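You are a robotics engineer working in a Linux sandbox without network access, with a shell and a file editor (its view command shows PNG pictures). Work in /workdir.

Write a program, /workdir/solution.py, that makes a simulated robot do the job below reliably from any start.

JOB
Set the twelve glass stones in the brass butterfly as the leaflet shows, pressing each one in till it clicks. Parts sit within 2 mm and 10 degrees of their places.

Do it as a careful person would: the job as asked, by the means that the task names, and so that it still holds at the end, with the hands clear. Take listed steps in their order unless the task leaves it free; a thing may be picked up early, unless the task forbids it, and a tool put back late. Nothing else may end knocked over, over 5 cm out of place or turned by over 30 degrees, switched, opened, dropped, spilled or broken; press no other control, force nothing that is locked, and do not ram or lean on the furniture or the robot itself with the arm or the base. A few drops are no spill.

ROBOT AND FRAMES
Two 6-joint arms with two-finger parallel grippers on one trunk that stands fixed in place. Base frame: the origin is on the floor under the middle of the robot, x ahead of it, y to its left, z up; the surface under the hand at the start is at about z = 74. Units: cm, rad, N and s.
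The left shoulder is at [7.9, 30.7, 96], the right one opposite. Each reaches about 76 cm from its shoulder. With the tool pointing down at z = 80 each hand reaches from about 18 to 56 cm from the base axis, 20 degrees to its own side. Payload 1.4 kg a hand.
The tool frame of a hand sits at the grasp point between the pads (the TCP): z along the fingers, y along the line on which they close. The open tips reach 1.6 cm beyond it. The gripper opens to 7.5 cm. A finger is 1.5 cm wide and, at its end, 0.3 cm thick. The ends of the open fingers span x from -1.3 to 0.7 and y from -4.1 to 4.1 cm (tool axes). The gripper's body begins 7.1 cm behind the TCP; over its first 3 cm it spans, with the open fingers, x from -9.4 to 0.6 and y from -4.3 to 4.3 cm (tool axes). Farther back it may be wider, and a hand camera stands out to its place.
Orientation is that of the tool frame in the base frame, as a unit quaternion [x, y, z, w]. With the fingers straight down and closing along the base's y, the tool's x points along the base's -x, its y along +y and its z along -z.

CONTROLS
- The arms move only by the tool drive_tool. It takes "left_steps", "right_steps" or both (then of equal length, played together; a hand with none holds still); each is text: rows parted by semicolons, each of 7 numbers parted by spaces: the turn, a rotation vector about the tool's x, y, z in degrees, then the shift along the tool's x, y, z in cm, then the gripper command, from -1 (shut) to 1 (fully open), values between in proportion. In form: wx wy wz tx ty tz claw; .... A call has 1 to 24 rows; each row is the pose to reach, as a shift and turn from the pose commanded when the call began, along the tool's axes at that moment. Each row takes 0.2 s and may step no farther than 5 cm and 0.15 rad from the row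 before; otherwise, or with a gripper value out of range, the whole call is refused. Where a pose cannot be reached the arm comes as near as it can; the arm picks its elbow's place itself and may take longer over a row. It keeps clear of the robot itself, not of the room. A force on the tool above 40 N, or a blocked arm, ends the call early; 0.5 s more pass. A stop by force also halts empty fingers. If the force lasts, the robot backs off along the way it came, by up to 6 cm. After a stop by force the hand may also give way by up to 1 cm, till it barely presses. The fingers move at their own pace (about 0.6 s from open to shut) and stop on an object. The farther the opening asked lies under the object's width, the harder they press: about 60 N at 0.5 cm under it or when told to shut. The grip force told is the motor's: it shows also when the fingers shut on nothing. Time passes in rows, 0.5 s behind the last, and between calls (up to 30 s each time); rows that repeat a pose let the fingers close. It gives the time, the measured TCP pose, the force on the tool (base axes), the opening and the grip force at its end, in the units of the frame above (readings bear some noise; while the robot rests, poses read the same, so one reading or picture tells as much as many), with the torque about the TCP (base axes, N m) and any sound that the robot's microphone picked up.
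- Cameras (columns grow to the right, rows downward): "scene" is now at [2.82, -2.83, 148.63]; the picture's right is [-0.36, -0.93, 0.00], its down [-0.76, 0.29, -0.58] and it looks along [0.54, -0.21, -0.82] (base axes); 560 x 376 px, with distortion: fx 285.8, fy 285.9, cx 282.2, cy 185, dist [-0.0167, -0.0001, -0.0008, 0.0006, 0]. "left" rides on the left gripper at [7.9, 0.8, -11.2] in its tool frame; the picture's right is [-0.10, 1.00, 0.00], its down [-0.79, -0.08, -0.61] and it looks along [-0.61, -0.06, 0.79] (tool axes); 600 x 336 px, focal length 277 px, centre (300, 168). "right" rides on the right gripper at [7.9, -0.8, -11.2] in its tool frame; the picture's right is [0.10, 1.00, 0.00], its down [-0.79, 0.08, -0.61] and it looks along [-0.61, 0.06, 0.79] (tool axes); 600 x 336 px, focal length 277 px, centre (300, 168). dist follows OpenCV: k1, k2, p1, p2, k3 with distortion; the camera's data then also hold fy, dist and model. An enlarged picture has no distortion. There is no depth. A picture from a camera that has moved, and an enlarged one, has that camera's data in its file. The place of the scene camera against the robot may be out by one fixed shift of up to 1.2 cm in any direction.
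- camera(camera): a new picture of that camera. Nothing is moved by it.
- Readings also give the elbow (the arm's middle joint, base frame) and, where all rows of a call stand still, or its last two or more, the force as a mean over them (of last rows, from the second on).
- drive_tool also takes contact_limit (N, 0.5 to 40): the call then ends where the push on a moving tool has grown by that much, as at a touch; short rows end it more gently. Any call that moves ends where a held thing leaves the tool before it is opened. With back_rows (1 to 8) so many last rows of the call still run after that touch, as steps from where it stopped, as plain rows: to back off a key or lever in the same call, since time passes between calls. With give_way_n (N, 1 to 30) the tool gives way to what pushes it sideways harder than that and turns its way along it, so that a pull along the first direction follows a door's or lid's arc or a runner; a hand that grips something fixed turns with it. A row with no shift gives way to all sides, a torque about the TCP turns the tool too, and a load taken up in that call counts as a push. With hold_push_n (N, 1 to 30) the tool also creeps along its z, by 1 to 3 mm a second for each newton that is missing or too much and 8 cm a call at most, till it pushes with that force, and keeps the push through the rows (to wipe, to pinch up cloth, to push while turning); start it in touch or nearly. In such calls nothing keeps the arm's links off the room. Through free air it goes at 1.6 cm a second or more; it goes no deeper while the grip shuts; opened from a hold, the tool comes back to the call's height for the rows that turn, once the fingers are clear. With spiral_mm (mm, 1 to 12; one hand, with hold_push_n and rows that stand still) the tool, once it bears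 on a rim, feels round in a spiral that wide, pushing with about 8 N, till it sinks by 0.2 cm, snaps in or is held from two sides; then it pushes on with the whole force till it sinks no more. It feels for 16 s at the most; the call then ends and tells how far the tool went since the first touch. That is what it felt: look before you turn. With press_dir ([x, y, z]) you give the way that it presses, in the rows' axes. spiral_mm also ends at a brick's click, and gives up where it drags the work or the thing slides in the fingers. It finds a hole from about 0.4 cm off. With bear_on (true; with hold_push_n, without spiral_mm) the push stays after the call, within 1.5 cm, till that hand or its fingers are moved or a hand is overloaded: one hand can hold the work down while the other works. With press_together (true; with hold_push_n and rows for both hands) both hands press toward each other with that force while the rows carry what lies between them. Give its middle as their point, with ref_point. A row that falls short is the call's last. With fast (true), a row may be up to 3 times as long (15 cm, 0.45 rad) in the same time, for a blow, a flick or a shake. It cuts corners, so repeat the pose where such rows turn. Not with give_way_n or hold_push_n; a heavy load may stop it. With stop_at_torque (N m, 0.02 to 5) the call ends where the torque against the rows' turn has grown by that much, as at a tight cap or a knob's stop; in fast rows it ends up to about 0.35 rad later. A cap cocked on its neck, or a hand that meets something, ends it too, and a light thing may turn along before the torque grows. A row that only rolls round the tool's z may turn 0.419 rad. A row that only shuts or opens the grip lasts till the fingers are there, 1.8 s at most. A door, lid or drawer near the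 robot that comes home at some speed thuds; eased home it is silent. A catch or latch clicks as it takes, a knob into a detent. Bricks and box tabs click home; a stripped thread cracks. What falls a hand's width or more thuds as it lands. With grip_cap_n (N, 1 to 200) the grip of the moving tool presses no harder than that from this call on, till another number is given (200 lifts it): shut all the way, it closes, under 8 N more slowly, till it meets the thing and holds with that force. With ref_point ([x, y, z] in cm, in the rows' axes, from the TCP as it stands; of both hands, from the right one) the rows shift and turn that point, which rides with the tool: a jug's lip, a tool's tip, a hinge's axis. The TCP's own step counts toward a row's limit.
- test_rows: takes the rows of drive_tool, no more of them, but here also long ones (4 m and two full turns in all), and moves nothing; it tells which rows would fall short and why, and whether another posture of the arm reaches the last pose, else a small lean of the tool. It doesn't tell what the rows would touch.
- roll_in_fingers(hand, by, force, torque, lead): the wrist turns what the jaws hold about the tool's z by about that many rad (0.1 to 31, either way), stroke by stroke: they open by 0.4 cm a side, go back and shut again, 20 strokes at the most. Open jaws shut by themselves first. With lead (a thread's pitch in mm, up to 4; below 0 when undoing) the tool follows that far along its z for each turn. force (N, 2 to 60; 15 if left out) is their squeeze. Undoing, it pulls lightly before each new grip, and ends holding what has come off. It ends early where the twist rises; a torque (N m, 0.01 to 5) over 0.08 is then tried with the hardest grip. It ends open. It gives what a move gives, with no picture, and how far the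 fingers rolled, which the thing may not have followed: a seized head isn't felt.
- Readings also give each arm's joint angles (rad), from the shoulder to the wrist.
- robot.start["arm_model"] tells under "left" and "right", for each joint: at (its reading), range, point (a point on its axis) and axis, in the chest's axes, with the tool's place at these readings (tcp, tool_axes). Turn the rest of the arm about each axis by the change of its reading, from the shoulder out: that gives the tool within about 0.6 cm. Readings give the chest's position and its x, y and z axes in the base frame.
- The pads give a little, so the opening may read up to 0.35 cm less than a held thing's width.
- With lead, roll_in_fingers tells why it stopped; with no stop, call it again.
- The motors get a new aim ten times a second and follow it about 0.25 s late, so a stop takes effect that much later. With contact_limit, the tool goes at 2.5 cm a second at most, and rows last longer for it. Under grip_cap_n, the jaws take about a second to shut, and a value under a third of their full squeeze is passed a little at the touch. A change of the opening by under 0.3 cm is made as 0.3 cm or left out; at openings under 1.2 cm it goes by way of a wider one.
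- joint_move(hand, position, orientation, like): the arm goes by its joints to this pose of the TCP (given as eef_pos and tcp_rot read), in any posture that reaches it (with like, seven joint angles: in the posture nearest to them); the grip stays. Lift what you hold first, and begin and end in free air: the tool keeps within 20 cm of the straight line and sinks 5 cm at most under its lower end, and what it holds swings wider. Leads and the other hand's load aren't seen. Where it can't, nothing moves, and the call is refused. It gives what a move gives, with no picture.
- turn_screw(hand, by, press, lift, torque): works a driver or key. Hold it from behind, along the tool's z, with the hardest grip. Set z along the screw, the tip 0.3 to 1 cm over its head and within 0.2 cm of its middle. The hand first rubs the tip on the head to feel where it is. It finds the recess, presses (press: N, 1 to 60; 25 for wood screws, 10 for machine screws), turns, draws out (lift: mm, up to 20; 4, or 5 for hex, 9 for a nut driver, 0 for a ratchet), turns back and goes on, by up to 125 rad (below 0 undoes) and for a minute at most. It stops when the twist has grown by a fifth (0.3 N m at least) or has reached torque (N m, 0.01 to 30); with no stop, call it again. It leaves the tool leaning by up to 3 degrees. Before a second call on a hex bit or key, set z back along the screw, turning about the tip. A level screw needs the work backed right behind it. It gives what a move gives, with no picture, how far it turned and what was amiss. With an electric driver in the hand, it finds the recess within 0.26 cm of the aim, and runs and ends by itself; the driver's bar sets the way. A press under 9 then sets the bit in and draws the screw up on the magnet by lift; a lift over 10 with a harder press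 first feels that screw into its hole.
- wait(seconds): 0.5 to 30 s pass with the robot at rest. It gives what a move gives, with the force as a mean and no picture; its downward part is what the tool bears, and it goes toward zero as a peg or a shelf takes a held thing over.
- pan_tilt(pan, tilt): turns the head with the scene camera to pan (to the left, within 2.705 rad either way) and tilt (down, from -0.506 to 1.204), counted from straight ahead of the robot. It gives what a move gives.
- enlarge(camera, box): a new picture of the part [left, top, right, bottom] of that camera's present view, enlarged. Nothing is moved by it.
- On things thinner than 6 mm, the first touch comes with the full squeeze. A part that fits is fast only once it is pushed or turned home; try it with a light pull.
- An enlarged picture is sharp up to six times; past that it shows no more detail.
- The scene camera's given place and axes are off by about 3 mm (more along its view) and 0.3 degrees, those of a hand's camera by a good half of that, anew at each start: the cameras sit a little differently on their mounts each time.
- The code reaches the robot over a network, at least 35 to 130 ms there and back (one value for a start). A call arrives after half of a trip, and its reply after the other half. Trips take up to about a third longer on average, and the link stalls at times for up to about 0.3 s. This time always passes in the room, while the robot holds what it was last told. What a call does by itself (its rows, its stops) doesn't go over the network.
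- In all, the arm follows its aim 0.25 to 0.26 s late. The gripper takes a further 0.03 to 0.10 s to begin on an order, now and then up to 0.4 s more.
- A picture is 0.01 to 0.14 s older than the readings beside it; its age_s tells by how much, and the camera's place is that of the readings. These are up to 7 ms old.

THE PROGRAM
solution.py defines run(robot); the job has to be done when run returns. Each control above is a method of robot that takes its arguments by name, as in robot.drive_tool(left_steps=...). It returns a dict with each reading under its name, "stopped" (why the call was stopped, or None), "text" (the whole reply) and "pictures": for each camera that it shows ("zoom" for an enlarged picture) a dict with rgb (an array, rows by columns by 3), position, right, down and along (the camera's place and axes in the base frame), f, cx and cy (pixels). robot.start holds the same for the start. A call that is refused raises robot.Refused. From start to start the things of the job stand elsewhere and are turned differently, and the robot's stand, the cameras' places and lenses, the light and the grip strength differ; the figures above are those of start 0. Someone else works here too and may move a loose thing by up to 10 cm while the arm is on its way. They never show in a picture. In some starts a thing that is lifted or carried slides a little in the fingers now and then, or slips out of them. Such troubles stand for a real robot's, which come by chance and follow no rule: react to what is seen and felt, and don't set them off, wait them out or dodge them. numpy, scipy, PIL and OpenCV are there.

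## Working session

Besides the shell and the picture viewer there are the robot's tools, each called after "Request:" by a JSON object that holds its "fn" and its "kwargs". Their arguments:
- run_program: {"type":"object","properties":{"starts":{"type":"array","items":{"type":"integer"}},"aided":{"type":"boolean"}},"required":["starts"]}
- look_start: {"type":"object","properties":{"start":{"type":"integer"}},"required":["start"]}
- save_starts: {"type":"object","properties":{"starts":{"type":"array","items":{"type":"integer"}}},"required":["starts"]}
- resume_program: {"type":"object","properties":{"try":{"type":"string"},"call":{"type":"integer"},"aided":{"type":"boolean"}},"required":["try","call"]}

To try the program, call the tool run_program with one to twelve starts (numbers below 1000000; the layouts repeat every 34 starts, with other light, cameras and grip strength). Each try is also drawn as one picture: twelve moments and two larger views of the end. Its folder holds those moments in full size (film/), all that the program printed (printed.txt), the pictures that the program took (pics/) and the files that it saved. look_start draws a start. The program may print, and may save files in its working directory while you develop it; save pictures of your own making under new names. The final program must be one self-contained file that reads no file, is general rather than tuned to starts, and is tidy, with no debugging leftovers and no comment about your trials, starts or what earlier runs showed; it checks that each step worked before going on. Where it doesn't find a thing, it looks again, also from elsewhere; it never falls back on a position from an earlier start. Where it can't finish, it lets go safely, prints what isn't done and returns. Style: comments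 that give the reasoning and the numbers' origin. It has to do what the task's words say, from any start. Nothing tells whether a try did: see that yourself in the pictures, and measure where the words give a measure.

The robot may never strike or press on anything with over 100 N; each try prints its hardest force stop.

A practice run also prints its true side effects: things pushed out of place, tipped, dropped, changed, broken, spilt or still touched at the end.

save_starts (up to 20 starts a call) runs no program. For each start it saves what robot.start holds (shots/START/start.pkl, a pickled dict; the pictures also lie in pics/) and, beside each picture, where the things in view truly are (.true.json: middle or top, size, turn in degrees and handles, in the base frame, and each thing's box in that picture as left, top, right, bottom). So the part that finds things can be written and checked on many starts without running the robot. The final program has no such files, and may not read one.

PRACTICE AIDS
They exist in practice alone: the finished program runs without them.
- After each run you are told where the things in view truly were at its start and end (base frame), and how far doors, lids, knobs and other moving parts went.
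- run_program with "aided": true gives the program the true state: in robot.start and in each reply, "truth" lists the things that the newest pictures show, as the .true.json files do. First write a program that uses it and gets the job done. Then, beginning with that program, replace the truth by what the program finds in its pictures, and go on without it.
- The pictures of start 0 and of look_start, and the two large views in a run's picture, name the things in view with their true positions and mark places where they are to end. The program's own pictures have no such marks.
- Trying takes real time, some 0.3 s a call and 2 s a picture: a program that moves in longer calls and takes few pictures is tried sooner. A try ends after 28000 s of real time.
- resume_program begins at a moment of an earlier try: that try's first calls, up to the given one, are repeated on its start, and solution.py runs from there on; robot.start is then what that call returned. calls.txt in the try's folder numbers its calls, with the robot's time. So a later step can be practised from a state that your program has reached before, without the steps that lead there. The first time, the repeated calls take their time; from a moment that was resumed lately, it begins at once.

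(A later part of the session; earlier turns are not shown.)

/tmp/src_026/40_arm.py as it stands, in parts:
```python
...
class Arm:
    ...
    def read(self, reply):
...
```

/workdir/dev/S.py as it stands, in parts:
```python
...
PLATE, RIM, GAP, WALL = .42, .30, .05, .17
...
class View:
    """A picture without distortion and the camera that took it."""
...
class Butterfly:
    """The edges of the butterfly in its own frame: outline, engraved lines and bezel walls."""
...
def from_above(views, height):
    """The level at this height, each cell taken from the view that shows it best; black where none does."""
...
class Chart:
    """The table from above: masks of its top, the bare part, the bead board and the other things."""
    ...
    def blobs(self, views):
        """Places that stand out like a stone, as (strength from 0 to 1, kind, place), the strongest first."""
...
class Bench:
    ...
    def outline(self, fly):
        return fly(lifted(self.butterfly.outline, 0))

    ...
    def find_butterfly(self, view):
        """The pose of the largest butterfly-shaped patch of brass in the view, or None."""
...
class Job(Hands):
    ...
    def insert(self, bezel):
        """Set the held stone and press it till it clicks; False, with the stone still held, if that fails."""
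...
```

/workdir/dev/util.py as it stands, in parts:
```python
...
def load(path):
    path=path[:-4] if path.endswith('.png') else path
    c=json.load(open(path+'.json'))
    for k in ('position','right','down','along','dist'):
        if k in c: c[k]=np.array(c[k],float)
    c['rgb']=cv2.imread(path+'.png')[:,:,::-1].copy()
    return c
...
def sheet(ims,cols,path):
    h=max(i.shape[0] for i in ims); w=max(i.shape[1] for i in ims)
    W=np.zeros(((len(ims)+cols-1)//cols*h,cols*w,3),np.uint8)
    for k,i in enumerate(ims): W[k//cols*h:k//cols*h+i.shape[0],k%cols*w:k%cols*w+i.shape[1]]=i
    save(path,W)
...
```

```bash
cd /workdir && cat dev/util.py dev/S.py; cat dev/t46.py | head -60; ls runs/026_start108/pics | head -30; grep -n "Chart" dev/t*.py | head -20
```

```text
import numpy as np, cv2, json, pickle, glob
from scipy.spatial.transform import Rotation as Rot
np.set_printoptions(precision=3,suppress=True,linewidth=170)
def load(path):
    path=path[:-4] if path.endswith('.png') else path
    c=json.load(open(path+'.json'))
    for k in ('position','right','down','along','dist'):
        if k in c: c[k]=np.array(c[k],float)
    c['rgb']=cv2.imread(path+'.png')[:,:,::-1].copy()
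    return c
def proj(c,P):
    d=np.asarray(P)-c['position']; z=d@c['along']
    return np.stack([c['cx']+c['f']*(d@c['right'])/z,c['cy']+c['f']*(d@c['down'])/z],-1)
def save(p,im): cv2.imwrite(p,np.ascontiguousarray(im[:,:,::-1]))
KINDS=['black','purple','blue','pink','red','green','white']
def kind(t): return [k for k in KINDS if k in t['name']][0]
def dataset(tag,runs=None):
    out=[]
    for d in runs or sorted(glob.glob('runs/008_start*')):
        idx,T=pickle.load(open(d+'/idx.pkl','rb')); L=pickle.load(open(d+'/log.pkl','rb'))
        files=sorted(f for f in glob.glob(d+'/pics/*.png') if '/000_' not in f)
        calls=[i+1 for i,l in enumerate(L) if l[3]]
        m=dict(zip(calls,files))
        out+=[(m[n],t) for k,n,t in idx if k==tag]
    return out
def sheet(ims,cols,path):
    h=max(i.shape[0] for i in ims); w=max(i.shape[1] for i in ims)
    W=np.zeros(((len(ims)+cols-1)//cols*h,cols*w,3),np.uint8)
    for k,i in enumerate(ims): W[k//cols*h:k//cols*h+i.shape[0],k%cols*w:k%cols*w+i.shape[1]]=i
    save(path,W)
def crop(im,uv,half,size):
    s=size/(2*half); M=np.array([[s,0,-(uv[0]-half)*s],[0,s,-(uv[1]-half)*s]])
    return cv2.warpAffine(np.ascontiguousarray(im).astype(np.uint8),M,(size,size),flags=cv2.INTER_CUBIC)
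def text(im,t,y=12,c=(255,255,0)):
    cv2.putText(im,t,(2,y),0,.42,(0,0,0),3); cv2.putText(im,t,(2,y),0,.42,c,1); return im
def picmap(d):
    L=pickle.load(open(d+'/log.pkl','rb')); key=lambda f:int(f.split('/')[-1].split('_')[0]); files=sorted((f for f in glob.glob(d+'/pics/*.png') if '/000_' not in f),key=key)
    return dict(zip([i+1 for i,l in enumerate(L) if l[3]],files))
def draw(v,st,T,size=150,half=2.1,wire=True):
    M=np.array([0,0,.7]); c=v.project(T(M)); h=half*v.scale(T(M)); im=crop(v.rgb,c,h,size); seen=st.facing(T.inv(v.pose.p))
    if wire:
        for a,b in ((v.project(T(st.ends[seen>0]))-c+h)*size/2/h*16).astype(np.int32): cv2.line(im,a,b,(255,255,0),1,cv2.LINE_AA,4)
    return im
import copy
import functools
import itertools

import cv2
import numpy as np
from scipy.interpolate import CubicSpline
from scipy.optimize import least_squares
from scipy.spatial.transform import Rotation

# ---------------------------------------------------------------- geometry (cm, rad)

X, Y, Z = np.eye(3)
DEG = np.pi / 180


def rot(vector):
    return Rotation.from_rotvec(vector).as_matrix()


def rotvec(matrix):
    return Rotation.from_matrix(matrix).as_rotvec()


def norm(v):
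    return np.linalg.norm(v, axis=-1)


def unit(v):
    return v / np.maximum(norm(v), 1e-9)[..., None]


def dot(a, b):
    return np.sum(a * b, -1)


def ramp(value, low, high):
    """0 at low, 1 at high, linear between."""
    return np.clip((value - low) / (high - low), 0, 1)


def lifted(points, height):
    """Plane points as space points."""
    return np.c_[points, np.broadcast_to(height, len(points))]


class Pose:
    """A rigid placement; calling it maps points from the thing's frame outward."""

    def __init__(self, R=np.eye(3), p=(0, 0, 0)):
        self.R, self.p = np.array(R, float), np.array(p, float)

    def __call__(self, points):
        return np.asarray(points) @ self.R.T + self.p

    def __matmul__(self, other):
        return Pose(self.R @ other.R, self(other.p))

    @property
    def inv(self):
        return Pose(self.R.T, -self.p @ self.R)

    def moved(self, shift):
        return Pose(self.R, self.p + shift)

    def turned(self, vector, pivot):
        R = rot(vector)
        return Pose(R @ self.R, R @ (self.p - pivot) + pivot)


def angle(a, b):
    """By how much two poses are turned against each other."""
    return np.arccos(np.clip((np.sum(a.R * b.R) - 1) / 2, -1, 1))


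def polygon(n, a, b):
    t = 2 * np.pi * np.arange(n) / n
    return np.c_[a * np.cos(t), b * np.sin(t)]


def rectangle(a, b):
    return np.array([[a, -b], [a, b], [-a, b], [-a, -b]])


def side_normals(plan):
    d = unit(np.roll(plan, -1, 0) - plan)
    return np.c_[d[:, 1], -d[:, 0]]


def grown(plan, by):
    n = side_normals(plan)
    m = np.roll(n, 1, 0)
    return plan + by * (n + m) / (1 + dot(n, m))[:, None]


# ---------------------------------------------------------------- the parts

PLANS = {'black': rectangle(.65, 1.7), 'purple': polygon(16, .8, 1.3), 'blue': polygon(16, 1.4, 1.4),
         'pink': rectangle(.9, .9), 'red': polygon(16, .9, .9), 'green': polygon(6, 1.25, 1.25),
         'white': polygon(16, .712, .712)}
SEATS = {'black': (0, -2.75), 'purple': (0, 2.27), 'blue': (5.22, 3.27), 'pink': (9.34, 6.28),
         'red': (9.34, 2.47), 'green': (4.43, -3.55), 'white': (6.84, -6.67)}
BEZELS = [(kind, np.array([side * x, y, 0])) for kind, (x, y) in SEATS.items()
          for side in ((-1, 1) if x else (1,))]
PLATE, RIM, GAP, WALL = .42, .30, .05, .17
BORDER = np.array([
    (0, -6.42), (.35, -6.03), (.71, -5.07), (.81, -4.85), (1.21, -4.65), (1.47, -4.73), (1.7, -5.02),
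    (2.44, -6.31), (3.78, -7.9), (4.72, -8.57), (6.06, -9.04), (7.01, -8.98), (7.88, -8.54),
    (8.71, -7.73), (9.27, -6.24), (9.18, -4.74), (8.5, -3.05), (7.41, -1.86), (6.65, -1.37),
    (6.29, -1.18), (6.08, -1.02), (6.12, -.43), (6.64, -.21), (7.89, .07), (9.3, .46), (10.23, .89),
    (11.35, 2.2), (11.72, 3.46), (11.9, 5.53), (11.65, 7.49), (11.07, 8.5), (10.03, 8.89),
    (8.68, 8.83), (7.08, 8.38), (4.67, 7.11), (2.55, 5.15), (1.84, 4.02), (1.56, 3.65), (1.13, 3.6),
    (.64, 4.58), (.45, 5.46), (.66, 5.87), (.47, 6.58), (0, 6.76)])
VEINS = np.array([[(1.6, 2.65), (4.02, 6.06), (7.64, 7.67)], [(6.86, 3.87), (8.54, 4.36), (11.05, 4.37)],
                  [(1.85, .26), (5.99, .75), (9.85, .86)], [(1.85, -.76), (5.53, -1.55), (8.34, -3.96)],
                  [(2, -4.35), (3.62, -6.57), (5.66, -8.29)]])


# ---------------------------------------------------------------- pictures and edge fitting

class View:
    """A picture without distortion and the camera that took it."""

    def __init__(self, picture):
        self.rgb = np.asarray(picture['rgb'], np.float32)
        u, _, v = np.linalg.svd(np.stack([picture[k] for k in ('right', 'down', 'along')], 1))
        self.pose = Pose(u @ v, picture['position'])
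        self.f = picture['f']
        self.centre = np.array([picture['cx'], picture['cy']]) - .5   # whole numbers at pixel middles
        self.size = np.array(self.rgb.shape[1::-1])
        self.ground = np.percentile(self.rgb[::8, ::8].max(-1), 60)

    def project(self, points):
        local = self.pose.inv(points)
        return self.centre + self.f * local[..., :2] / np.maximum(local[..., 2:], .1)

    def on_level(self, pixel, height):
        """The point at this height that the pixel shows."""
        ray = self.pose.R @ np.r_[(pixel - self.centre) / self.f, 1]
        return self.pose.p + ray * (height - self.pose.p[2]) / min(ray[2], -.05)

    def scale(self, points):
        """Pixels per cm at these points."""
        return self.f / np.maximum(self.pose.inv(points)[..., 2], 1)

    def holds(self, pixels, margin=3):
        return np.all((pixels > margin) & (pixels < self.size - 1 - margin), -1)

    def sample(self, pixels):
        pixels = pixels.astype(np.float32)
        return cv2.remap(self.rgb, pixels[..., 0], pixels[..., 1], cv2.INTER_LINEAR,
                         borderMode=cv2.BORDER_REPLICATE)


class Scan:
    """Colour profiles across model edges, and the place along each where the edge really is."""

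    STEPS = np.arange(-15, 16)

    def __init__(self, view, pose, points, tangents, towards, reach):
        self.view, self.points = view, points
        self.pixels = view.project(pose(points))
        along = unit(view.project(pose(points + .01 * tangents)) - self.pixels)
        across = np.c_[-along[:, 1], along[:, 0]]
        way = view.project(pose(points + .01 * towards)) - self.pixels
        self.across = across * np.where(dot(way, across) < 0, -1, 1)[:, None]
        self.scale = view.scale(pose(points))
        self.step = np.maximum(reach * self.scale, 3) / 10
        grid = self.pixels[:, None] + (self.STEPS * self.step[:, None])[..., None] * self.across[:, None]
        spread = (np.maximum(1, .07 * self.scale)[:, None] * along)[:, None]
        self.colours = sum(view.sample(grid + k * spread) for k in (-1, -.5, 0, .5, 1)) / 5

    @staticmethod
    def rise(values):
        """The step in a profile at each of its 27 inner samples."""
        return (values[:, 4:] + values[:, 3:-1] - values[:, 1:-3] - values[:, :-4]) / 2

    def choose(self, response, merit):
        """Take the peak of response with the most merit (0 to 1); nearer ones are favoured."""
        middle = response[:, 1:-1]
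        peak = (middle >= response[:, 2:]) & (middle > response[:, :-2])
        steps = self.STEPS[3:-3]
        j = np.argmax(peak * merit[:, 1:-1] * np.exp(-.5 * (steps / 9) ** 2), 1)
        i = np.arange(len(j))
        a, b, c = response[i, j], response[i, j + 1], response[i, j + 2]
        offset = (steps[j] + peak[i, j] * .5 * (a - c) / np.minimum(a - 2 * b + c, -1e-6)) * self.step
        self.found = self.pixels + offset[:, None] * self.across
        self.weight = merit[i, j + 1] * peak[i, j] * self.view.holds(self.found)
        self.merit, self.sigma = merit, np.maximum(4 * self.step, .7)
        return self

    def misses(self, pose):
        return dot(self.found - self.view.project(pose(self.points)), self.across)

    def agreement(self, pose):
        return self.weight / (1 + (self.misses(pose) / self.sigma) ** 2)


def align(scans, pose, prior, firmness, pivot):
    """Robust Gauss-Newton steps that lay the model's edges on the found ones.

    firmness is the inverse covariance of the prior: turns, then shifts of the model's point pivot.
    """
    for _ in range(3):
        centre = pose(pivot)
        H = firmness.copy()
        g = firmness @ np.r_[rotvec(prior.R @ pose.R.T), prior(pivot) - centre]
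        for scan in scans:
            view, points, miss = scan.view, pose(scan.points), scan.misses(pose)
            local = view.pose.inv(points)
            slope = np.c_[scan.across, -dot(scan.across, local[:, :2]) / local[:, 2]]
            slope = (view.f / local[:, 2:] * slope) @ view.pose.R.T
            J = np.c_[np.cross(points - centre, slope), slope]
            weight = scan.weight / (scan.sigma * (1 + (miss / scan.sigma) ** 2)) ** 2
            H += J.T @ (J * weight[:, None])
            g += J.T @ (weight * miss)
        step = np.linalg.solve(H, g)
        pose = pose.turned(step[:3], centre).moved(step[3:])
    return pose


def firm(turn, shift):
    """A prior from its standard deviations (one or three of each)."""
    return np.diag(1 / np.r_[np.ones(3) * turn, np.ones(3) * shift] ** 2)


# ---------------------------------------------------------------- seeing the butterfly

def brassness(rgb):
    """About 0.7 on brass, 0.25 on the bead board, 0.1 or less on the table and on stones."""
    low = np.minimum(rgb[..., 0], rgb[..., 1])
    return (low - rgb[..., 2]) / (low + 15)


class Butterfly:
    """The edges of the butterfly in its own frame: outline, engraved lines and bezel walls."""

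    OUTLINE, LINE, BEZEL = range(3)

    def __init__(self):
        loop = np.r_[BORDER, BORDER[-2:0:-1] * [-1, 1], BORDER[:1]]
        length = np.r_[0, np.cumsum(norm(np.diff(loop, axis=0)))]
        curve = CubicSpline(length, loop, bc_type='periodic')
        t = np.linspace(0, length[-1], 400, endpoint=False)
        self.outward = unit(curve(t, 1)) @ [[0, -1], [1, 0]]
        self.outline = curve(t) + .26 * self.outward
        lines, across = [curve(t)], [self.outward]
        for vein in np.r_[VEINS, VEINS * [-1, 1]]:
            for a, b in zip(vein, vein[1:]):
                lines.append(np.linspace(a, b, int(norm(b - a) / .25))[1:-1])
                across.append(np.tile(unit(b - a) @ [[0, -1], [1, 0]], (len(lines[-1]), 1)))
        self.lines, self.across = np.concatenate(lines), np.concatenate(across)
        self.walls = []
        for kind, seat in BEZELS:
            inner = grown(PLANS[kind], GAP) + seat[:2]
            count = -(-24 // len(inner))
            share = ((np.arange(count) + .5) / count)[:, None]
            faces = [(plan[:, None] * (1 - share) + np.roll(plan, -1, 0)[:, None] * share).reshape(-1, 2)
                     for plan in (inner, grown(inner, WALL))]
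            self.walls.append((inner, *faces, np.repeat(side_normals(inner), count, 0)))

    def edges(self, eye, fine):
        """Points, plane normals, ways to the brighter side and sorts of the edges seen from eye."""
        parts = []

        def add(sort, points, height, normals, towards, keep=slice(None)):
            parts.append([a[keep] for a in (lifted(points, height), normals, towards,
                                            np.full(len(points), sort))])

        # The plate's edge is rounded: its silhouette lies low on the near side, high on the far.
        near = dot(unit(eye[:2] - self.outline), self.outward)
        add(self.OUTLINE, self.outline, -.17 - .1 * near, self.outward, lifted(-self.outward, 0))
        if fine:
            add(self.LINE, self.lines, 0, self.across, lifted(self.across, 0))
            for plan, inner, outer, normals in self.walls:
                # A wall shows as a dark band: its outer face on the near side, its inner on the far.
                near = dot(eye[:2] - outer, normals) > 0
                foot = np.where(near[:, None], outer, inner)
                over = foot + (eye[:2] - foot) * RIM / eye[2]
                wide = np.abs(dot(over - foot, normals)) > .05
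                sides = side_normals(plan)
                clear = near | np.all(over @ sides.T < dot(sides, plan) - .03, 1)
                up = np.tile(Z, (len(foot), 1))
                add(self.BEZEL, foot, RIM, normals, up, wide)
                add(self.BEZEL, foot, 0, normals, -up, wide & clear)
        return [np.concatenate(a) for a in zip(*parts)]

    def scan(self, view, pose, reach):
        points, normals, towards, sort = self.edges(pose.inv(view.pose.p), reach < .3)
        keep = view.holds(view.project(pose(points)), -reach * 20) & (view.pose.inv(pose(points))[:, 2] > 4)
        if not keep.any():
            return None
        sort = sort[keep, None]
        scan = Scan(view, pose, points[keep], np.cross(Z, lifted(normals[keep], 0)), towards[keep], reach)
        brass, light = brassness(scan.colours), np.log(scan.colours[..., 0] + 15)
        before, after = brass[:, :-4], brass[:, 4:]
        # The black fingers against brass must not pass for the outline.
        lit = scan.colours[:, :-4].min(-1) > .3 * scan.colours[:, 4:, 1]
< truncated lines 342-1570 >
...el, seat)
                self.press(arm, seat @ held.inv, held.p, stone.attempts)
            finally:
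                # Whatever else happens, a stone that has clicked must not be lifted again.
                if arm.clicked:
                    self.done.add(bezel)
                    self.loose.remove(stone)
                    self.load = None
            note('  attempt', attempt, 'clicked', arm.clicked)
            if arm.clicked:
                self.release(arm)
                return True
        return False

    def work_in(self, bezel, seat):
        """Bring the stone into its bezel as one does by hand: one corner first, against the wall, then flat.

        The bezel leaves 0.05 cm of play and the arm errs by up to 0.15. Tilted by 0.2 rad and held back by
        0.25 cm, the corner surely lands inside; the forces are low enough not to drag the butterfly far.
        """
        arm, stone, held = self.load
        shape, relief = stone.shape, self.relief(stone)
        normals = side_normals(shape.plan)
        outward = unit(normals + np.roll(normals, 1, 0))
        slope, drift = .15 if shape.kind == 'black' else .2, 0 * Z   # the long stone rises enough with less

        def at(tilt, back, up):
            tilted = seat.turned(np.cross(Z, way) * slope * tilt, seat(corner))
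            return tilted.moved(Z * up - way * doubt * back + drift * tilt) @ held.inv

        # Drawing the stone towards the shoulder works best; other ways are for want of room, or after failures.
        for turn in np.roll([180, 160, 270, 0, 90], -stone.attempts) * DEG:
            k = np.argmax(lifted(outward, 0) @ seat.R.T @ rot(Z * (arm.q[0] + turn)) @ X)
            way, corner = seat.R @ np.r_[outward[k], 0], np.r_[shape.plan[k], 0]
            # The flatter the camera's view, the greater the doubt along it.
            doubt = .25 + .2 * ramp(abs(way @ (seat @ held.inv @ arm.camera).R[:, 2]), .75, .95)
            if arm.effort(at(1, 1, .4)) + relief.cost(at(1, 1, .6), hand_points(arm.width, arm.width)) < 6:
                break
        else:
            slope = 0
        note('   lead %.0f slope %.2f doubt %.2f' % ((np.arctan2(way[1], way[0]) - arm.q[0]) / DEG % 360, slope, doubt))
        # Tilting moves the wrist by 4 cm, over which the arm's error can change by 1 cm: hence another sight.
        arm.line(at(1, 1, 1.1), .4)
        drift = self.sight(arm, bezel, [arm.look(), arm.look(seat.p, 4)])(BEZELS[bezel][1]) - seat.p
        note('   drift', drift)
        arm.line(at(1, 1, RIM + .15), .3)
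        arm.settle(at(1, 1, RIM + .15), held(corner), (.12, .06, .12), 4)
        # 1.5 N against each of the corner's walls overcome the stone's and the wrist's friction.
        push = way * (2 if stone.attempts else 1.5) / (outward[k] @ normals[k])
        path = [(at(1, 1, up), 0 * Z) for up in (RIM + .1, RIM, RIM - .1)]
        path += [(at(1, 1, .15), -force * Z) for force in (.7, 1.4)]
        path += [(at(1, 1 - share, .15), share * push - 1.5 * Z) for share in (.3, .6, 1)]
        path += [(at(1, 0, .15), rot(Z * turn * DEG) @ push - 1.5 * Z) for turn in (30, 60, 30, -30, -60, -30, 0)]
        path += [(at(1 - share, 0, .15 * (1 - share)), (1 - share / 3) * push - 1.5 * (1 + share) * Z)
                 for share in (.2, .4, .6, .8, 1, 1)]
        path += [(at(0, 0, 0), -3 * Z)] * 2
        arm.follow([arm.pushing(pose, force, held.p) for pose, force in path])
        stone.attempts += 1
        note('   worked', arm.pose(held.p) - seat.p)
        if (arm.pose(held.p) - seat.p)[2] > 1.05:   # on the rim it would stand 0.3 cm high, on a stone 1.4
            raise Trouble(f'something lies in the bezel of the {shape.kind} stone')

    def press(self, arm, tool, point, attempts):
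        """Press ever harder till the stone clicks: push fits take up to 25 N, and the robot stops at 40.

        A stone that withstands 22 N most likely sits on the rim, so more is used only after two fresh starts.
        """
        for force in (10, 16, 22, 27, 31)[:3 + (attempts - 1) // 2]:
            if not arm.clicked and norm(arm.reply[arm.side + '_force']) < 32:
                aim = arm.pushing(tool, -force * Z, point)
                arm.ease_to(aim + arm.SLACK * np.tanh((aim - arm.q) / .02))
                note('   press', force, arm.clicked, arm.reply[arm.side + '_force'], arm.pose(point) - tool(point))
        arm.ease_to(arm.q)

    def set_stone(self, bezel):
        """One step towards a stone in this bezel; True once it is there."""
        if bezel in self.done or not self.bring_near():
            return bezel in self.done
        kind, seat = BEZELS[bezel][0], self.seat(bezel)
        if not any(stone.shape.kind == kind for stone in self.loose):
            self.search(kind)
        stone = min((stone for stone in self.loose if stone.shape.kind == kind), default=None,
                    key=lambda stone: norm(stone.middle - seat) - 100 * stone.moves)
        if not stone:
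            self.misses.clear()
            raise Trouble(f'no {kind} stone is to be seen')
        # Other stones must leave room for the fingers, and more room if that was not enough.
        for other in self.loose:
            if other is not stone and norm((other.middle - seat)[:2]) < (
                    other.shape.radius + stone.shape.radius + 1.8 + 2 * max(0, stone.moves - 1)):
                note(' clearing', other.shape.kind)
                self.move(other)
                return False
        self.move(stone, bezel)
        return bezel in self.done

    # -- moving the butterfly

    def span(self, fly):
        """How far the farthest empty bezel lies from the arm that is nearer to it."""
        seats = fly([seat for bezel, (_, seat) in enumerate(BEZELS) if bezel not in self.done])
        return np.min([norm((seats - arm.base)[:, :2]) for arm in self.arms], 0).max()

    def sweep(self, target):
        swept = np.zeros_like(self.reserved)
        for share in np.linspace(0, 1, 8):
            paint(swept, self.outline(between(self.fly, target, share)), 1)
        return swept

    def in_the_way(self, target):
        new = self.sweep(target) & ~cv2.dilate(self.sweep(self.fly), disc(.4))
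        room = cv2.distanceTransform(1 - new, cv2.DIST_L2, 5) / FINE
        return [stone for stone in self.loose if read_chart(room, stone.middle) < stone.shape.radius + .6]

    def bring_near(self):
        """Draw a far butterfly nearer: beyond 60 cm the hand has to lean by over 30 degrees to get there.

        True if it may stay where it is. The more often this has been tried, the more it takes to try again.
        """
        enough = 60.5 + 1.5 * self.drags
        if self.span(self.fly) < enough:
            return True
        blocked = cv2.dilate(self.chart.board | self.chart.things | 1 - self.chart.top, disc(.8))
        options = [(self.span(self.fly), self.fly)]
        for x, y, turn in itertools.product(np.arange(-14, 1), np.arange(-12, 13), (-15, 0, 15)):
            target = self.fly.turned(Z * turn * DEG, self.fly.p).moved([x, y, 0])
            cost = max(56, self.span(target)) + .15 * np.hypot(x, y) + .02 * abs(turn)
            if cost < options[0][0] and not any(read_chart(blocked, self.outline(between(self.fly, target, share))).any()
                                                for share in (1, .7, .4)):
                options.append((cost, target))
        options = sorted(options, key=lambda option: option[0])[:60]
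        cost, target = min(options, key=lambda option: option[0] + .3 * len(self.in_the_way(option[1])))
        note('span %.1f -> %.1f' % (self.span(self.fly), self.span(target)), target.p - self.fly.p, 'turn %.0f' % (rotvec(target.R @ self.fly.R.T)[2] / DEG), [s.shape.kind for s in self.in_the_way(target)])
        if self.span(self.fly) < self.span(target) + 2:
            return True
        self.reserved, self.drags = self.sweep(target), self.drags + 1
        try:
            for stone in self.in_the_way(target):
                self.move(stone)
        finally:
            self.reserved[:] = 0
        self.home = self.home or self.fly
        self.drag(target)
        return False

    def put_back(self):
        """A butterfly that was drawn nearer ends where it lay, well within the 5 cm and 30 degrees allowed."""
        note('off home', self.home and self.fly.p - self.home.p)
        if self.home is None or (norm(self.fly.p - self.home.p) < 3.5 and angle(self.fly, self.home) < 20 * DEG):
            return True
        self.drag(self.home)
        return False

    def drag(self, target):
        """Slide the butterfly to target, holding it by the outer walls of a bezel."""
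        relief, options = self.relief(), []
        for arm, (bezel, (kind, seat)) in itertools.product(self.arms, enumerate(BEZELS)):
            for side, lean in itertools.product(self.shapes[kind].sides, np.array([10, 20, 30]) * DEG):
                grip = Pose(np.stack([np.cross(side, Z), side, Z], 1), seat) @ grip_pose(lean, 0)
                width = self.shapes[kind].width(side) + 2 * (GAP + WALL)
                # A wide bezel near the middle holds the butterfly best against turning.
                cost = (arm.effort(self.fly @ grip) + arm.effort(target @ grip) + norm(seat) / 10 - width / 3
                        + 2 * (kind == 'purple') + (arm is not self.arms[0]))
                if cost < np.inf:
                    cost += relief.cost((self.fly @ grip).moved(.2 * Z), hand_points(width + .8, width + PLAY)) / 2
                options.append((cost, arm, bezel, grip, width))
        cost, arm, bezel, grip, width = min(options, key=lambda option: option[0])
        note(' drag by', BEZELS[bezel][0], arm.side, 'cost %.1f' % cost)
        if cost == np.inf:
            raise Trouble('no bezel can be taken hold of')
        self.take_up(arm)
        self.go(arm, (self.fly @ grip).moved(2.2 * Z), width + PLAY)
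        tool = self.sight(arm, bezel, [arm.look(), arm.look(self.seat(bezel), 4)]) @ grip
        arm.line(tool.moved(.5 * Z), .4)
        arm.settle(tool.moved(.5 * Z))
        arm.follow([arm.pushing(tool.moved(Z * up), -force * Z, TIP) for up, force in ((.3, 0), (.1, 0), (0, 1), (0, 2), (0, 2))])
        arm.grip(width - .5)
        note('  width %.2f of %.2f' % (arm.width, width))
        if abs(arm.width - width) < .35:
            goal = (target @ grip).moved(Z * (tool.p[2] - (target @ grip).p[2]))
            count = int(max(norm(goal.p - tool.p) / .3, angle(goal, tool) / .02)) + 2
            force = -1.5 * Z
            arm.follow([arm.pushing(between(tool, goal, share), force, TIP) for share in np.linspace(0, 1, count)])
            # The soft joints trail by 0.7 cm a newton, and the brass takes some 5 N to slide.
            for _ in range(5):
                lag = (goal.p - arm.pose.p) * [1, 1, 0]
                note('  lag', lag, force)
                if norm(lag) > .8:
                    force = force + unit(lag) * min(1.5, norm(lag))
                    arm.ease_to(arm.pushing(goal, force, TIP))
        self.release(arm)
        self.survey()

    # -- the whole

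    def let_go(self):
        """After trouble: put down what is held, and lift the hands off whatever they touch."""
        if self.load and self.load[0].width > 1:
            self.put_down()
        self.load = None
        for arm in self.arms:
            if arm.pose.p[2] < self.level + 5:
                self.release(arm)

    def persist(self, step, patience):
        """Repeat step till it says that it is done, looking afresh after each of so many troubles."""
        troubles = 0
        for _ in range(patience + 10):   # ten are for stones that are turned over or moved out of the way
            try:
                self.chosen = None
                if self.stale:
                    self.let_go()
                    self.survey()
                    self.stale = False
                if step():
                    return True
            except (Trouble, self.robot.Refused) as trouble:
                print(f'Looking afresh: {trouble}.')
                self.stale, troubles, self.troubles = True, troubles + 1, self.troubles + 1
                self.failures += [self.chosen] if self.chosen else []
                if troubles == patience:
                    break
                if troubles == 4:   # so many in a row may lie with what the arms have learnt
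                    for arm in self.arms:
                        arm.calibrated = False
        return False

    def review(self):
        """Clear the hands away and look over the table; False if the butterfly cannot be seen."""
        self.stale = True
        return self.persist(lambda: True, 3)

    def run(self):
        if not self.review():
            print('Not done: the butterfly was not found, so no stone is set.')
            return
        for _ in range(2):   # the second round is for what the look after the first finds amiss
            for bezel in range(len(BEZELS)):
                note('== bezel', bezel, BEZELS[bezel][0])
                if bezel not in self.done and self.troubles < 40:   # beyond that, going on only risks harm
                    self.persist(functools.partial(self.set_stone, bezel), 8)
            if not self.review() or len(self.done) == len(BEZELS):
                break
        if not self.persist(self.put_back, 4):
            print('Not done: the butterfly is not back in its place.')
            self.review()
        missing = [kind for bezel, (kind, _) in enumerate(BEZELS) if bezel not in self.done]
        print(f'Not done: stones not set: {", ".join(missing)}.' if missing else 'All twelve stones are set.')
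from joints import *
np.set_printoptions(precision=2,suppress=True,linewidth=190)
for d,mid in (('021_start17',(55.9,-7.1,74.3)),('021_start10',(60.4,0,74.3))):
    out,p,R=pickle.load(open('runs/%s/sweep.pkl'%d,'rb')); print(d,p,mid)
    fly=Pose(R,[mid[0],mid[1],74.42]); A={s:Arm(Fake(),s) for s in ('left','right')}; seen=set()
    for side,q,sp,sR,sup in out:
        a=A[side]; true=fly@Pose(sR,sp).inv; read=a.nominal(q)
        key=(side,round(q[1]/.03),round(q[2]/.05))
        if key in seen: continue
        seen.add(key)
        print(side[0],(q[:4]/DEG).round(),'tcp',read.p.round(1),'err',true.p-read.p,'rot',rotvec(true.R@read.R.T)/DEG)
000_left.json
000_left.png
000_right.json
000_right.png
000_scene.json
000_scene.png
005_scene.json
005_scene.png
006_zoom.json
006_zoom.png
007_zoom.json
007_zoom.png
008_zoom.json
008_zoom.png
009_zoom.json
009_zoom.png
010_zoom.json
010_zoom.png
011_zoom.json
011_zoom.png
012_zoom.json
012_zoom.png
013_zoom.json
013_zoom.png
014_zoom.json
014_zoom.png
015_zoom.json
015_zoom.png
016_zoom.json
016_zoom.png
dev/t22.py:7:    C=Chart([W]+V,h,F(lifted(bf.outline,0))); fo=C.blobs([W]+V); line=''
dev/t23.py:6:    C=Chart([W]+V,h,F(lifted(bf.outline,0))); fo=C.blobs([W]+V); line=''
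dev/t27.py:5:old=S.Chart.__init__
dev/t27.py:8:S.Chart.__init__=init
```

```bash
cd /workdir && cat dev/x0.py dev/x5.py; awk '{print $1,$2,$4}' runs/026_start108/calls.txt | awk 'BEGIN{p="";n=0} {if($3==p){n++} else {if(p=="enlarge" && n>=10) print "survey from",s,"t",t,"n",n; p=$3;n=1;s=$1;t=$2}} END{print s,n}'
```

```text
import pickle
np.set_printoptions(precision=2,suppress=True,linewidth=160)
class Log:
    def __init__(s,robot): s.r=robot; s.start=robot.start; s.Refused=robot.Refused; s.log=[]; s.n=0; s.truth=robot.start.get('truth')
    def __getattr__(s,name):
        f=getattr(s.r,name)
        def g(**k):
            if s.n>1700: raise RuntimeError('dev guard')
            r=f(**k); s.n+=1
            if r.get('pictures'): s.truth=r.get('truth')
            s.log.append((name,k,{a:b for a,b in r.items() if a!='pictures'},list(r.get('pictures',{}))))
            e=extra(r)
            e=[x for x in e if not x.startswith(('stops so far','heard: snap'))]
            if e and name=='drive_tool': print('   >>',s.n,e)
            return r
        return g
    def save(s): pickle.dump(s.log,open('log.pkl','wb'))
def extra(r): return [l for l in r['text'].split('\n') if l and not l.startswith(('left_','right_','chest','head','time_s','right joints','left joints'))]
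def near(T,name,p):
    c=[t for t in T if name in t['name']]
    return min(c,key=lambda t:np.linalg.norm(np.array(t['centre'])[:2]-np.array(p)[:2])) if c else None
def kind_of(t): return [k for k in PLANS if k in t['name']][0]
ROBOT=None
def note(*a): print('#%d'%(ROBOT.n if ROBOT else 0),*a)
def rel(a,b):
    d=a.inv@b; return '%s rot %s'%((b(MIDDLE)-a(MIDDLE)).round(2),(rotvec(b.R@a.R.T)/DEG).round(0))
def truth(B,kind,p):
    t=near(ROBOT.truth or [],kind+' stone',p) if ROBOT else None
    return 'TRUE %s %d'%(np.array(t['centre']),t['tilt']) if t else ''
def run(robot):
    global ROBOT
    import time,traceback
    ROBOT=robot=Log(robot); t0=time.time(); job=Job(robot)
    try: job.run()
    except Exception: traceback.print_exc(file=__import__('sys').stdout)
    finally: robot.save()
    print('-'*2100+'\nEND done',len(job.done),'calls',robot.n,'real %d'%(time.time()-t0),'cpu %d'%time.process_time())
survey from 5 t 9.7 n 15
survey from 46 t 78.5 n 13
survey from 72 t 125.5 n 13
survey from 98 t 172.8 n 13
survey from 125 t 220.7 n 15
survey from 201 t 341.5 n 14
survey from 323 t 529.9 n 14
survey from 559 t 902.9 n 16
survey from 583 t 935.7 n 16
survey from 607 t 968.8 n 16
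survey from 631 t 1001.8 n 18
survey from 693 t 1099.0 n 16
survey from 717 t 1131.9 n 16
survey from 741 t 1165.0 n 16
survey from 765 t 1197.5 n 16
survey from 824 t 1283.4 n 15
survey from 1221 t 1904.2 n 12
survey from 1241 t 1929.2 n 12
survey from 1261 t 1954.2 n 12
survey from 1281 t 1979.5 n 12
survey from 1301 t 2004.6 n 14
survey from 1359 t 2094.2 n 12
survey from 1379 t 2119.2 n 12
survey from 1399 t 2144.3 n 12
survey from 1419 t 2169.7 n 12
1452 12
```

```bash
cd /workdir && cp solution.py dev/S.py && cat > dev/u1.py <<'E'
# chart of a survey in a run: u1.py run firstcall ...
import sys; sys.path.insert(0,'dev')
from util import *
import S; from S import *
class B(Bench):
    def __init__(s): s.butterfly=Butterfly(); s.level=74.; s.chart=None
def survey(d,n):
    f=lambda k:View(load('runs/%s/pics/%03d_zoom'%(d,k)))
    b=B(); whole=f(n); b.look=lambda *a:f(n+1); fly=b.find_butterfly(whole)
    views=[whole]+[f(k) for k in range(n+2,n+11)]
    return b,fly,views
def show(C,views):
    rgb=from_above(views,C.level+.4).astype(np.uint8); m=rgb.copy()
    m[C.table>0]=(m[C.table>0]*.5+[0,100,0]); m[C.board>0]=m[C.board>0]*.5+[0,0,120]; m[C.heights>0]=m[C.heights>0]*.5+[120,0,0]; m[C.heights>3]=(255,0,0)
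    return [np.ascontiguousarray(a[::-1,::-1]) for a in (rgb,m)]
if __name__=='__main__':
    ims=[]
    for a in sys.argv[1:]:
        d,n=a.split(':'); b,fly,views=survey(d,int(n)); C=Chart(views,fly.p[2]-PLATE,b.outline(fly))
        print(a,fly.p,C.grey,'board',C.board.sum()/36,[(round(float(s),2),k,p.round(1).tolist()) for s,k,p in C.blobs(views)[:16]])
        ims+=show(C,views)
    sheet(ims,2,'v/a.png')
E
python3 dev/u1.py 026_start108:6 026_start108:1221
```

```text
026_start108:6 [ 64.739 -19.246  74.008] [232.664 225.094 206.762] board 0.0 [(0.99, 'green', [65.7, -18.7]), (0.98, 'blue', [33.3, -20.8]), (0.95, 'black', [67.3, -12.2]), (0.95, 'red', [31.8, -6.5]), (0.94, 'white', [61.7, -14.2]), (0.92, 'red', [41.5, -35.3]), (0.91, 'purple', [35.7, -41.0]), (0.49, 'green', [45.8, -30.8]), (0.33, 'pink', [51.2, -18.2]), (0.27, 'black', [30.0, -32.8]), (0.26, 'black', [42.0, 30.0]), (0.23, 'black', [54.0, 31.8]), (0.22, 'black', [75.2, 34.2]), (0.21, 'black', [49.3, 2.5]), (0.2, 'black', [42.2, 12.0])]Traceback (most recent call last):
  File "/workdir/dev/u1.py", line 19, in <module>
    d,n=a.split(':'); b,fly,views=survey(d,int(n)); C=Chart(views,fly.p[2]-PLATE,b.outline(fly))
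                                  ~~~~~~^^^^^^^^^^
  File "/workdir/dev/u1.py", line 9, in survey
    b=B(); whole=f(n); b.look=lambda *a:f(n+1); fly=b.find_butterfly(whole)
                 ~^^^
  File "/workdir/dev/u1.py", line 8, in <lambda>
    f=lambda k:View(load('runs/%s/pics/%03d_zoom'%(d,k)))
                    ~~~~^^^^^^^^^^^^^^^^^^^^^^^^^^^^^^^^
  File "/workdir/dev/util.py", line 6, in load
    c=json.load(open(path+'.json'))
                ~~~~^^^^^^^^^^^^^^
FileNotFoundError: [Errno 2] No such file or directory: 'runs/026_start108/pics/1221_zoom.json'
```

View /workdir/v/a.png

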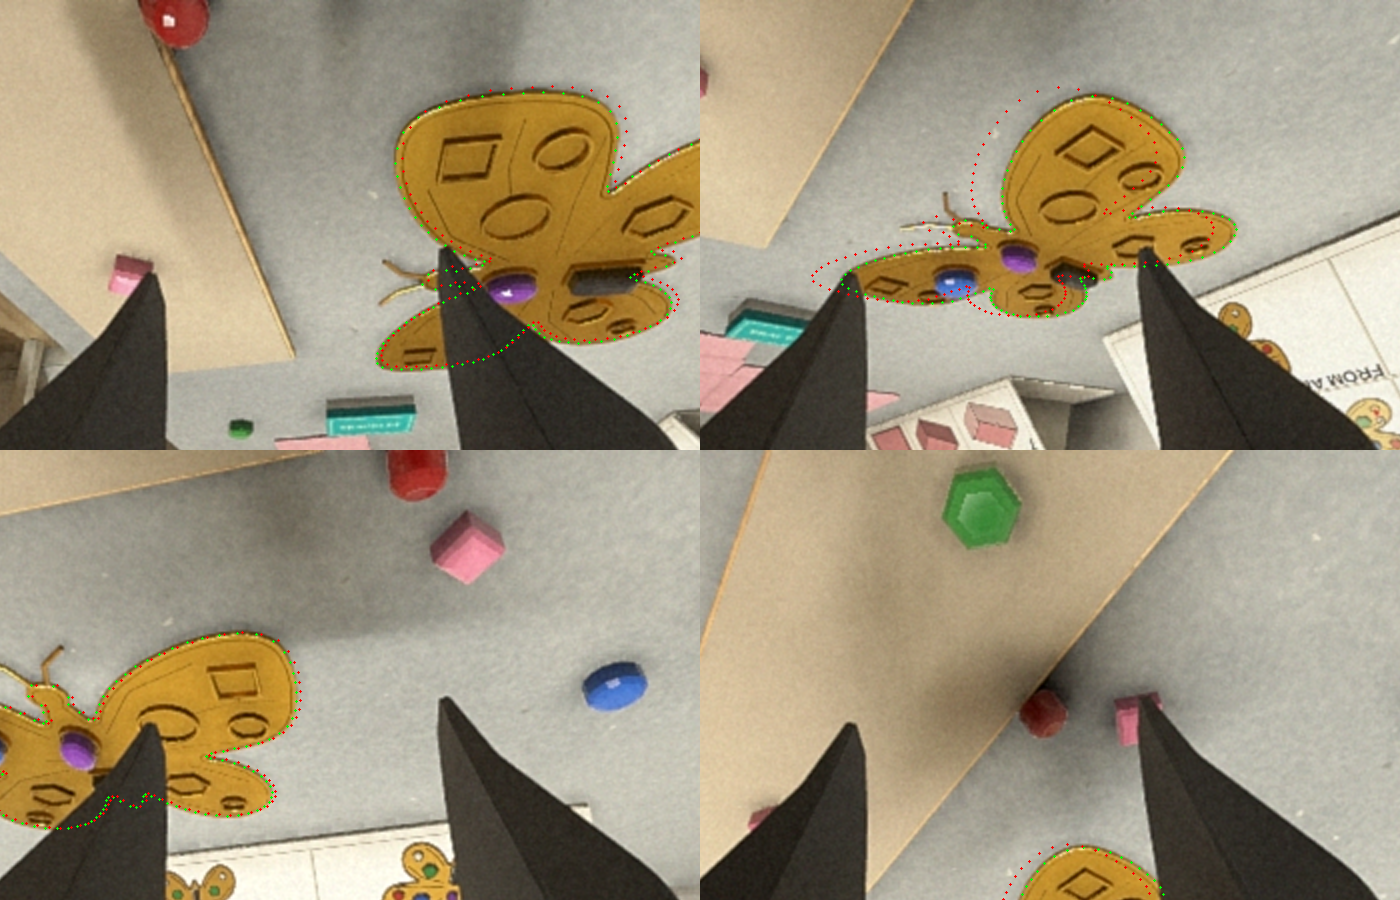

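```bash
cd /workdir && ls runs/026_start108/pics | sort -n | tail -3; python3 dev/u1.py 026_start108:6 026_start108:559 | cut -c1-400
```

```text
1527_zoom.png
1528_zoom.json
1528_zoom.png
026_start108:6 [ 64.739 -19.246  74.008] [232.664 225.094 206.762] board 0.0 [(0.99, 'green', [65.7, -18.7]), (0.98, 'blue', [33.3, -20.8]), (0.95, 'black', [67.3, -12.2]), (0.95, 'red', [31.8, -6.5]), (0.94, 'white', [61.7, -14.2]), (0.92, 'red', [41.5, -35.3]), (0.91, 'purple', [35.7, -41.0]), (0.49, 'green', [45.8, -30.8]), (0.33, 'pink', [51.2, -18.2]), (0.27, 'black', [30.0, -32.8]), (0.26, 'Traceback (most recent call last):
  File "/workdir/dev/u1.py", line 19, in <module>
    d,n=a.split(':'); b,fly,views=survey(d,int(n)); C=Chart(views,fly.p[2]-PLATE,b.outline(fly))
                                  ~~~~~~^^^^^^^^^^
  File "/workdir/dev/u1.py", line 9, in survey
    b=B(); whole=f(n); b.look=lambda *a:f(n+1); fly=b.find_butterfly(whole)
                                                    ~~~~~~~~~~~~~~~~^^^^^^^
  File "/workdir/dev/S.py", line 1097, in find_butterfly
    pose, support = self.butterfly.fit([self.look(pose.p, 13)], pose, (1.2, .8, .5, .3, .2, .15, .15), doubt)
                                        ~~~~~~~~~^^^^^^^^^^^^
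  File "/workdir/dev/u1.py", line 9, in <lambda>
    b=B(); whole=f(n); b.look=lambda *a:f(n+1); fly=b.find_butterfly(whole)
                                        ~^^^^^
  File "/workdir/dev/u1.py", line 8, in <lambda>
    f=lambda k:View(load('runs/%s/pics/%03d_zoom'%(d,k)))
                    ~~~~^^^^^^^^^^^^^^^^^^^^^^^^^^^^^^^^
  File "/workdir/dev/util.py", line 6, in load
    c=json.load(open(path+'.json'))
                ~~~~^^^^^^^^^^^^^^
FileNotFoundError: [Errno 2] No such file or directory: 'runs/026_start108/pics/560_zoom.json'
```

```bash
cd /workdir && python3 - <<'E'
import re
s=open('dev/u1.py').read()
s=s.replace("""    f=lambda k:View(load('runs/%s/pics/%03d_zoom'%(d,k)))
""","""    pm=pics(d); f=lambda k:View(load(pm[k]))
""").replace("def survey(d,n):","""def pics(d):
    calls=[int(l.split()[0]) for l in open('runs/%s/calls.txt'%d) if l.split()[3] in ('enlarge','camera')]
    files=sorted((f for f in glob.glob('runs/%s/pics/*.png'%d) if '/000_' not in f),key=lambda f:int(f.split('/')[-1].split('_')[0]))
    assert len(calls)==len(files),(len(calls),len(files))
    return dict(zip(calls,files))
def survey(d,n):""")
open('dev/u1.py','w').write(s)
E
python3 dev/u1.py 026_start108:5 026_start108:1221 | cut -c1-400
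```

```text
026_start108:5 [ 64.739 -19.246  74.008] [232.664 225.094 206.762] board 0.0 [(0.99, 'green', [65.7, -18.7]), (0.98, 'blue', [33.3, -20.8]), (0.95, 'black', [67.3, -12.2]), (0.95, 'red', [31.8, -6.5]), (0.94, 'white', [61.7, -14.2]), (0.92, 'red', [41.5, -35.3]), (0.91, 'purple', [35.7, -41.0]), (0.49, 'green', [45.8, -30.8]), (0.33, 'pink', [51.2, -18.2]), (0.27, 'black', [30.0, -32.8]), (0.26, '
026_start108:1221 [ 61.509 -20.621  73.99 ] [233.117 225.556 207.113] board 0.0 [(0.95, 'red', [59.7, -11.2]), (0.95, 'red', [59.0, -30.0]), (0.93, 'blue', [58.5, -25.7]), (0.91, 'white', [68.2, -27.8]), (0.9, 'white', [68.7, -14.2]), (0.87, 'green', [65.5, -25.3]), (0.86, 'purple', [59.7, -20.7]), (0.85, 'green', [65.8, -16.5]), (0.69, 'black', [64.8, -20.8]), (0.53, 'pink', [54.3, -29.7]), (0.52
```

View /workdir/v/a.png

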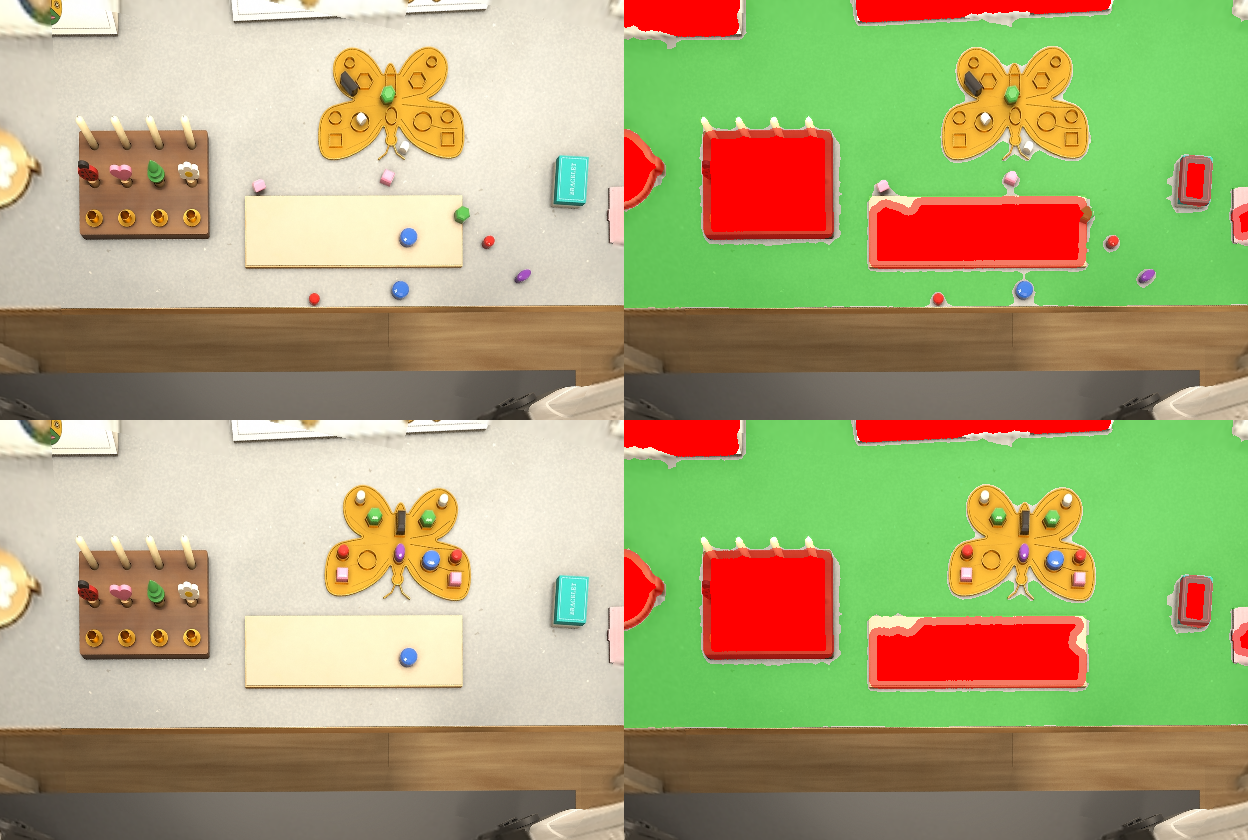

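Request:
{"fn": "save_starts", "kwargs": {"starts": [200,201,202,203,204,205,206,207,208,209,210,211,212,213,214,215,216,217,218,219]}}

```text
shots/200: start.pkl, pics/000_scene.true.json, pics/000_right.true.json, pics/000_left.true.json
shots/201: start.pkl, pics/000_scene.true.json, pics/000_right.true.json, pics/000_left.true.json
shots/202: start.pkl, pics/000_scene.true.json, pics/000_right.true.json, pics/000_left.true.json
shots/203: start.pkl, pics/000_scene.true.json, pics/000_right.true.json, pics/000_left.true.json
shots/204: start.pkl, pics/000_scene.true.json, pics/000_right.true.json, pics/000_left.true.json
shots/205: start.pkl, pics/000_scene.true.json, pics/000_right.true.json, pics/000_left.true.json
shots/206: start.pkl, pics/000_scene.true.json, pics/000_right.true.json, pics/000_left.true.json
shots/207: start.pkl, pics/000_scene.true.json, pics/000_right.true.json, pics/000_left.true.json
shots/208: start.pkl, pics/000_scene.true.json, pics/000_right.true.json, pics/000_left.true.json
shots/209: start.pkl, pics/000_scene.true.json, pics/000_right.true.json, pics/000_left.true.json
shots/210: start.pkl, pics/000_scene.true.json, pics/000_right.true.json, pics/000_left.true.json
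shots/211: start.pkl, pics/000_scene.true.json, pics/000_right.true.json, pics/000_left.true.json
shots/212: start.pkl, pics/000_scene.true.json, pics/000_right.true.json, pics/000_left.true.json
shots/213: start.pkl, pics/000_scene.true.json, pics/000_right.true.json, pics/000_left.true.json
shots/214: start.pkl, pics/000_scene.true.json, pics/000_right.true.json, pics/000_left.true.json
shots/215: start.pkl, pics/000_scene.true.json, pics/000_right.true.json, pics/000_left.true.json
shots/216: start.pkl, pics/000_scene.true.json, pics/000_right.true.json, pics/000_left.true.json
shots/217: start.pkl, pics/000_scene.true.json, pics/000_right.true.json, pics/000_left.true.json
shots/218: start.pkl, pics/000_scene.true.json, pics/000_right.true.json, pics/000_left.true.json
shots/219: start.pkl, pics/000_scene.true.json, pics/000_right.true.json, pics/000_left.true.json
```

```bash
cd /workdir && ls shots | tr '\n' ' '; ls runs | tr '\n' ' ' | cut -c1-3000; df -h . | tail -1; nproc
```

```text
0 1 10 11 12 13 14 15 16 17 18 19 2 20 200 201 202 203 204 205 206 207 208 209 21 210 211 212 213 214 215 216 217 218 219 22 23 24 25 26 27 28 29 3 30 31 32 33 4 5 6 7 8 9 003_start0 004_start28 005_start28 006_start11 007_start11 007_start8 008_start10 008_start15 008_start17 008_start27 008_start29 008_start3 008_start30 008_start5 008_start6 008_start9 009_start18 009_start9 010_start17 010_start5 010_start9 011_start1 011_start20 011_start22 011_start7 012_start0 012_start10 012_start13 012_start16 012_start19 012_start26 012_start27 012_start3 012_start5 012_start6 012_start8 012_start9 013_start4 014_start0 014_start16 014_start26 015_start0 015_start27 015_start3 015_start9 016_start3 016_start37 017_start19 017_start27 017_start3 017_start5 018_start19 019_start10 019_start17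 019_start19 019_start26 019_start29 019_start30 019_start6 019_start8 020_start10 020_start17 021_start10 021_start17 022_start0 022_start1 022_start10 022_start17 022_start2 022_start26 022_start4 022_start6 023_start11 023_start12 023_start13 023_start14 023_start15 023_start16 023_start7 023_start9 024_start18 024_start20 024_start21 024_start22 024_start23 024_start24 024_start25 024_start28 025_start19 025_start27 025_start29 025_start3 025_start31 025_start32 025_start33 025_start5 026_start102 026_start103 026_start104 026_start105 026_start106 026_start107 026_start108 026_start109 026_start110 026_start111 026_start112 026_start113 
/dev/vda        252G  7.0G   75G   9% /
2
```

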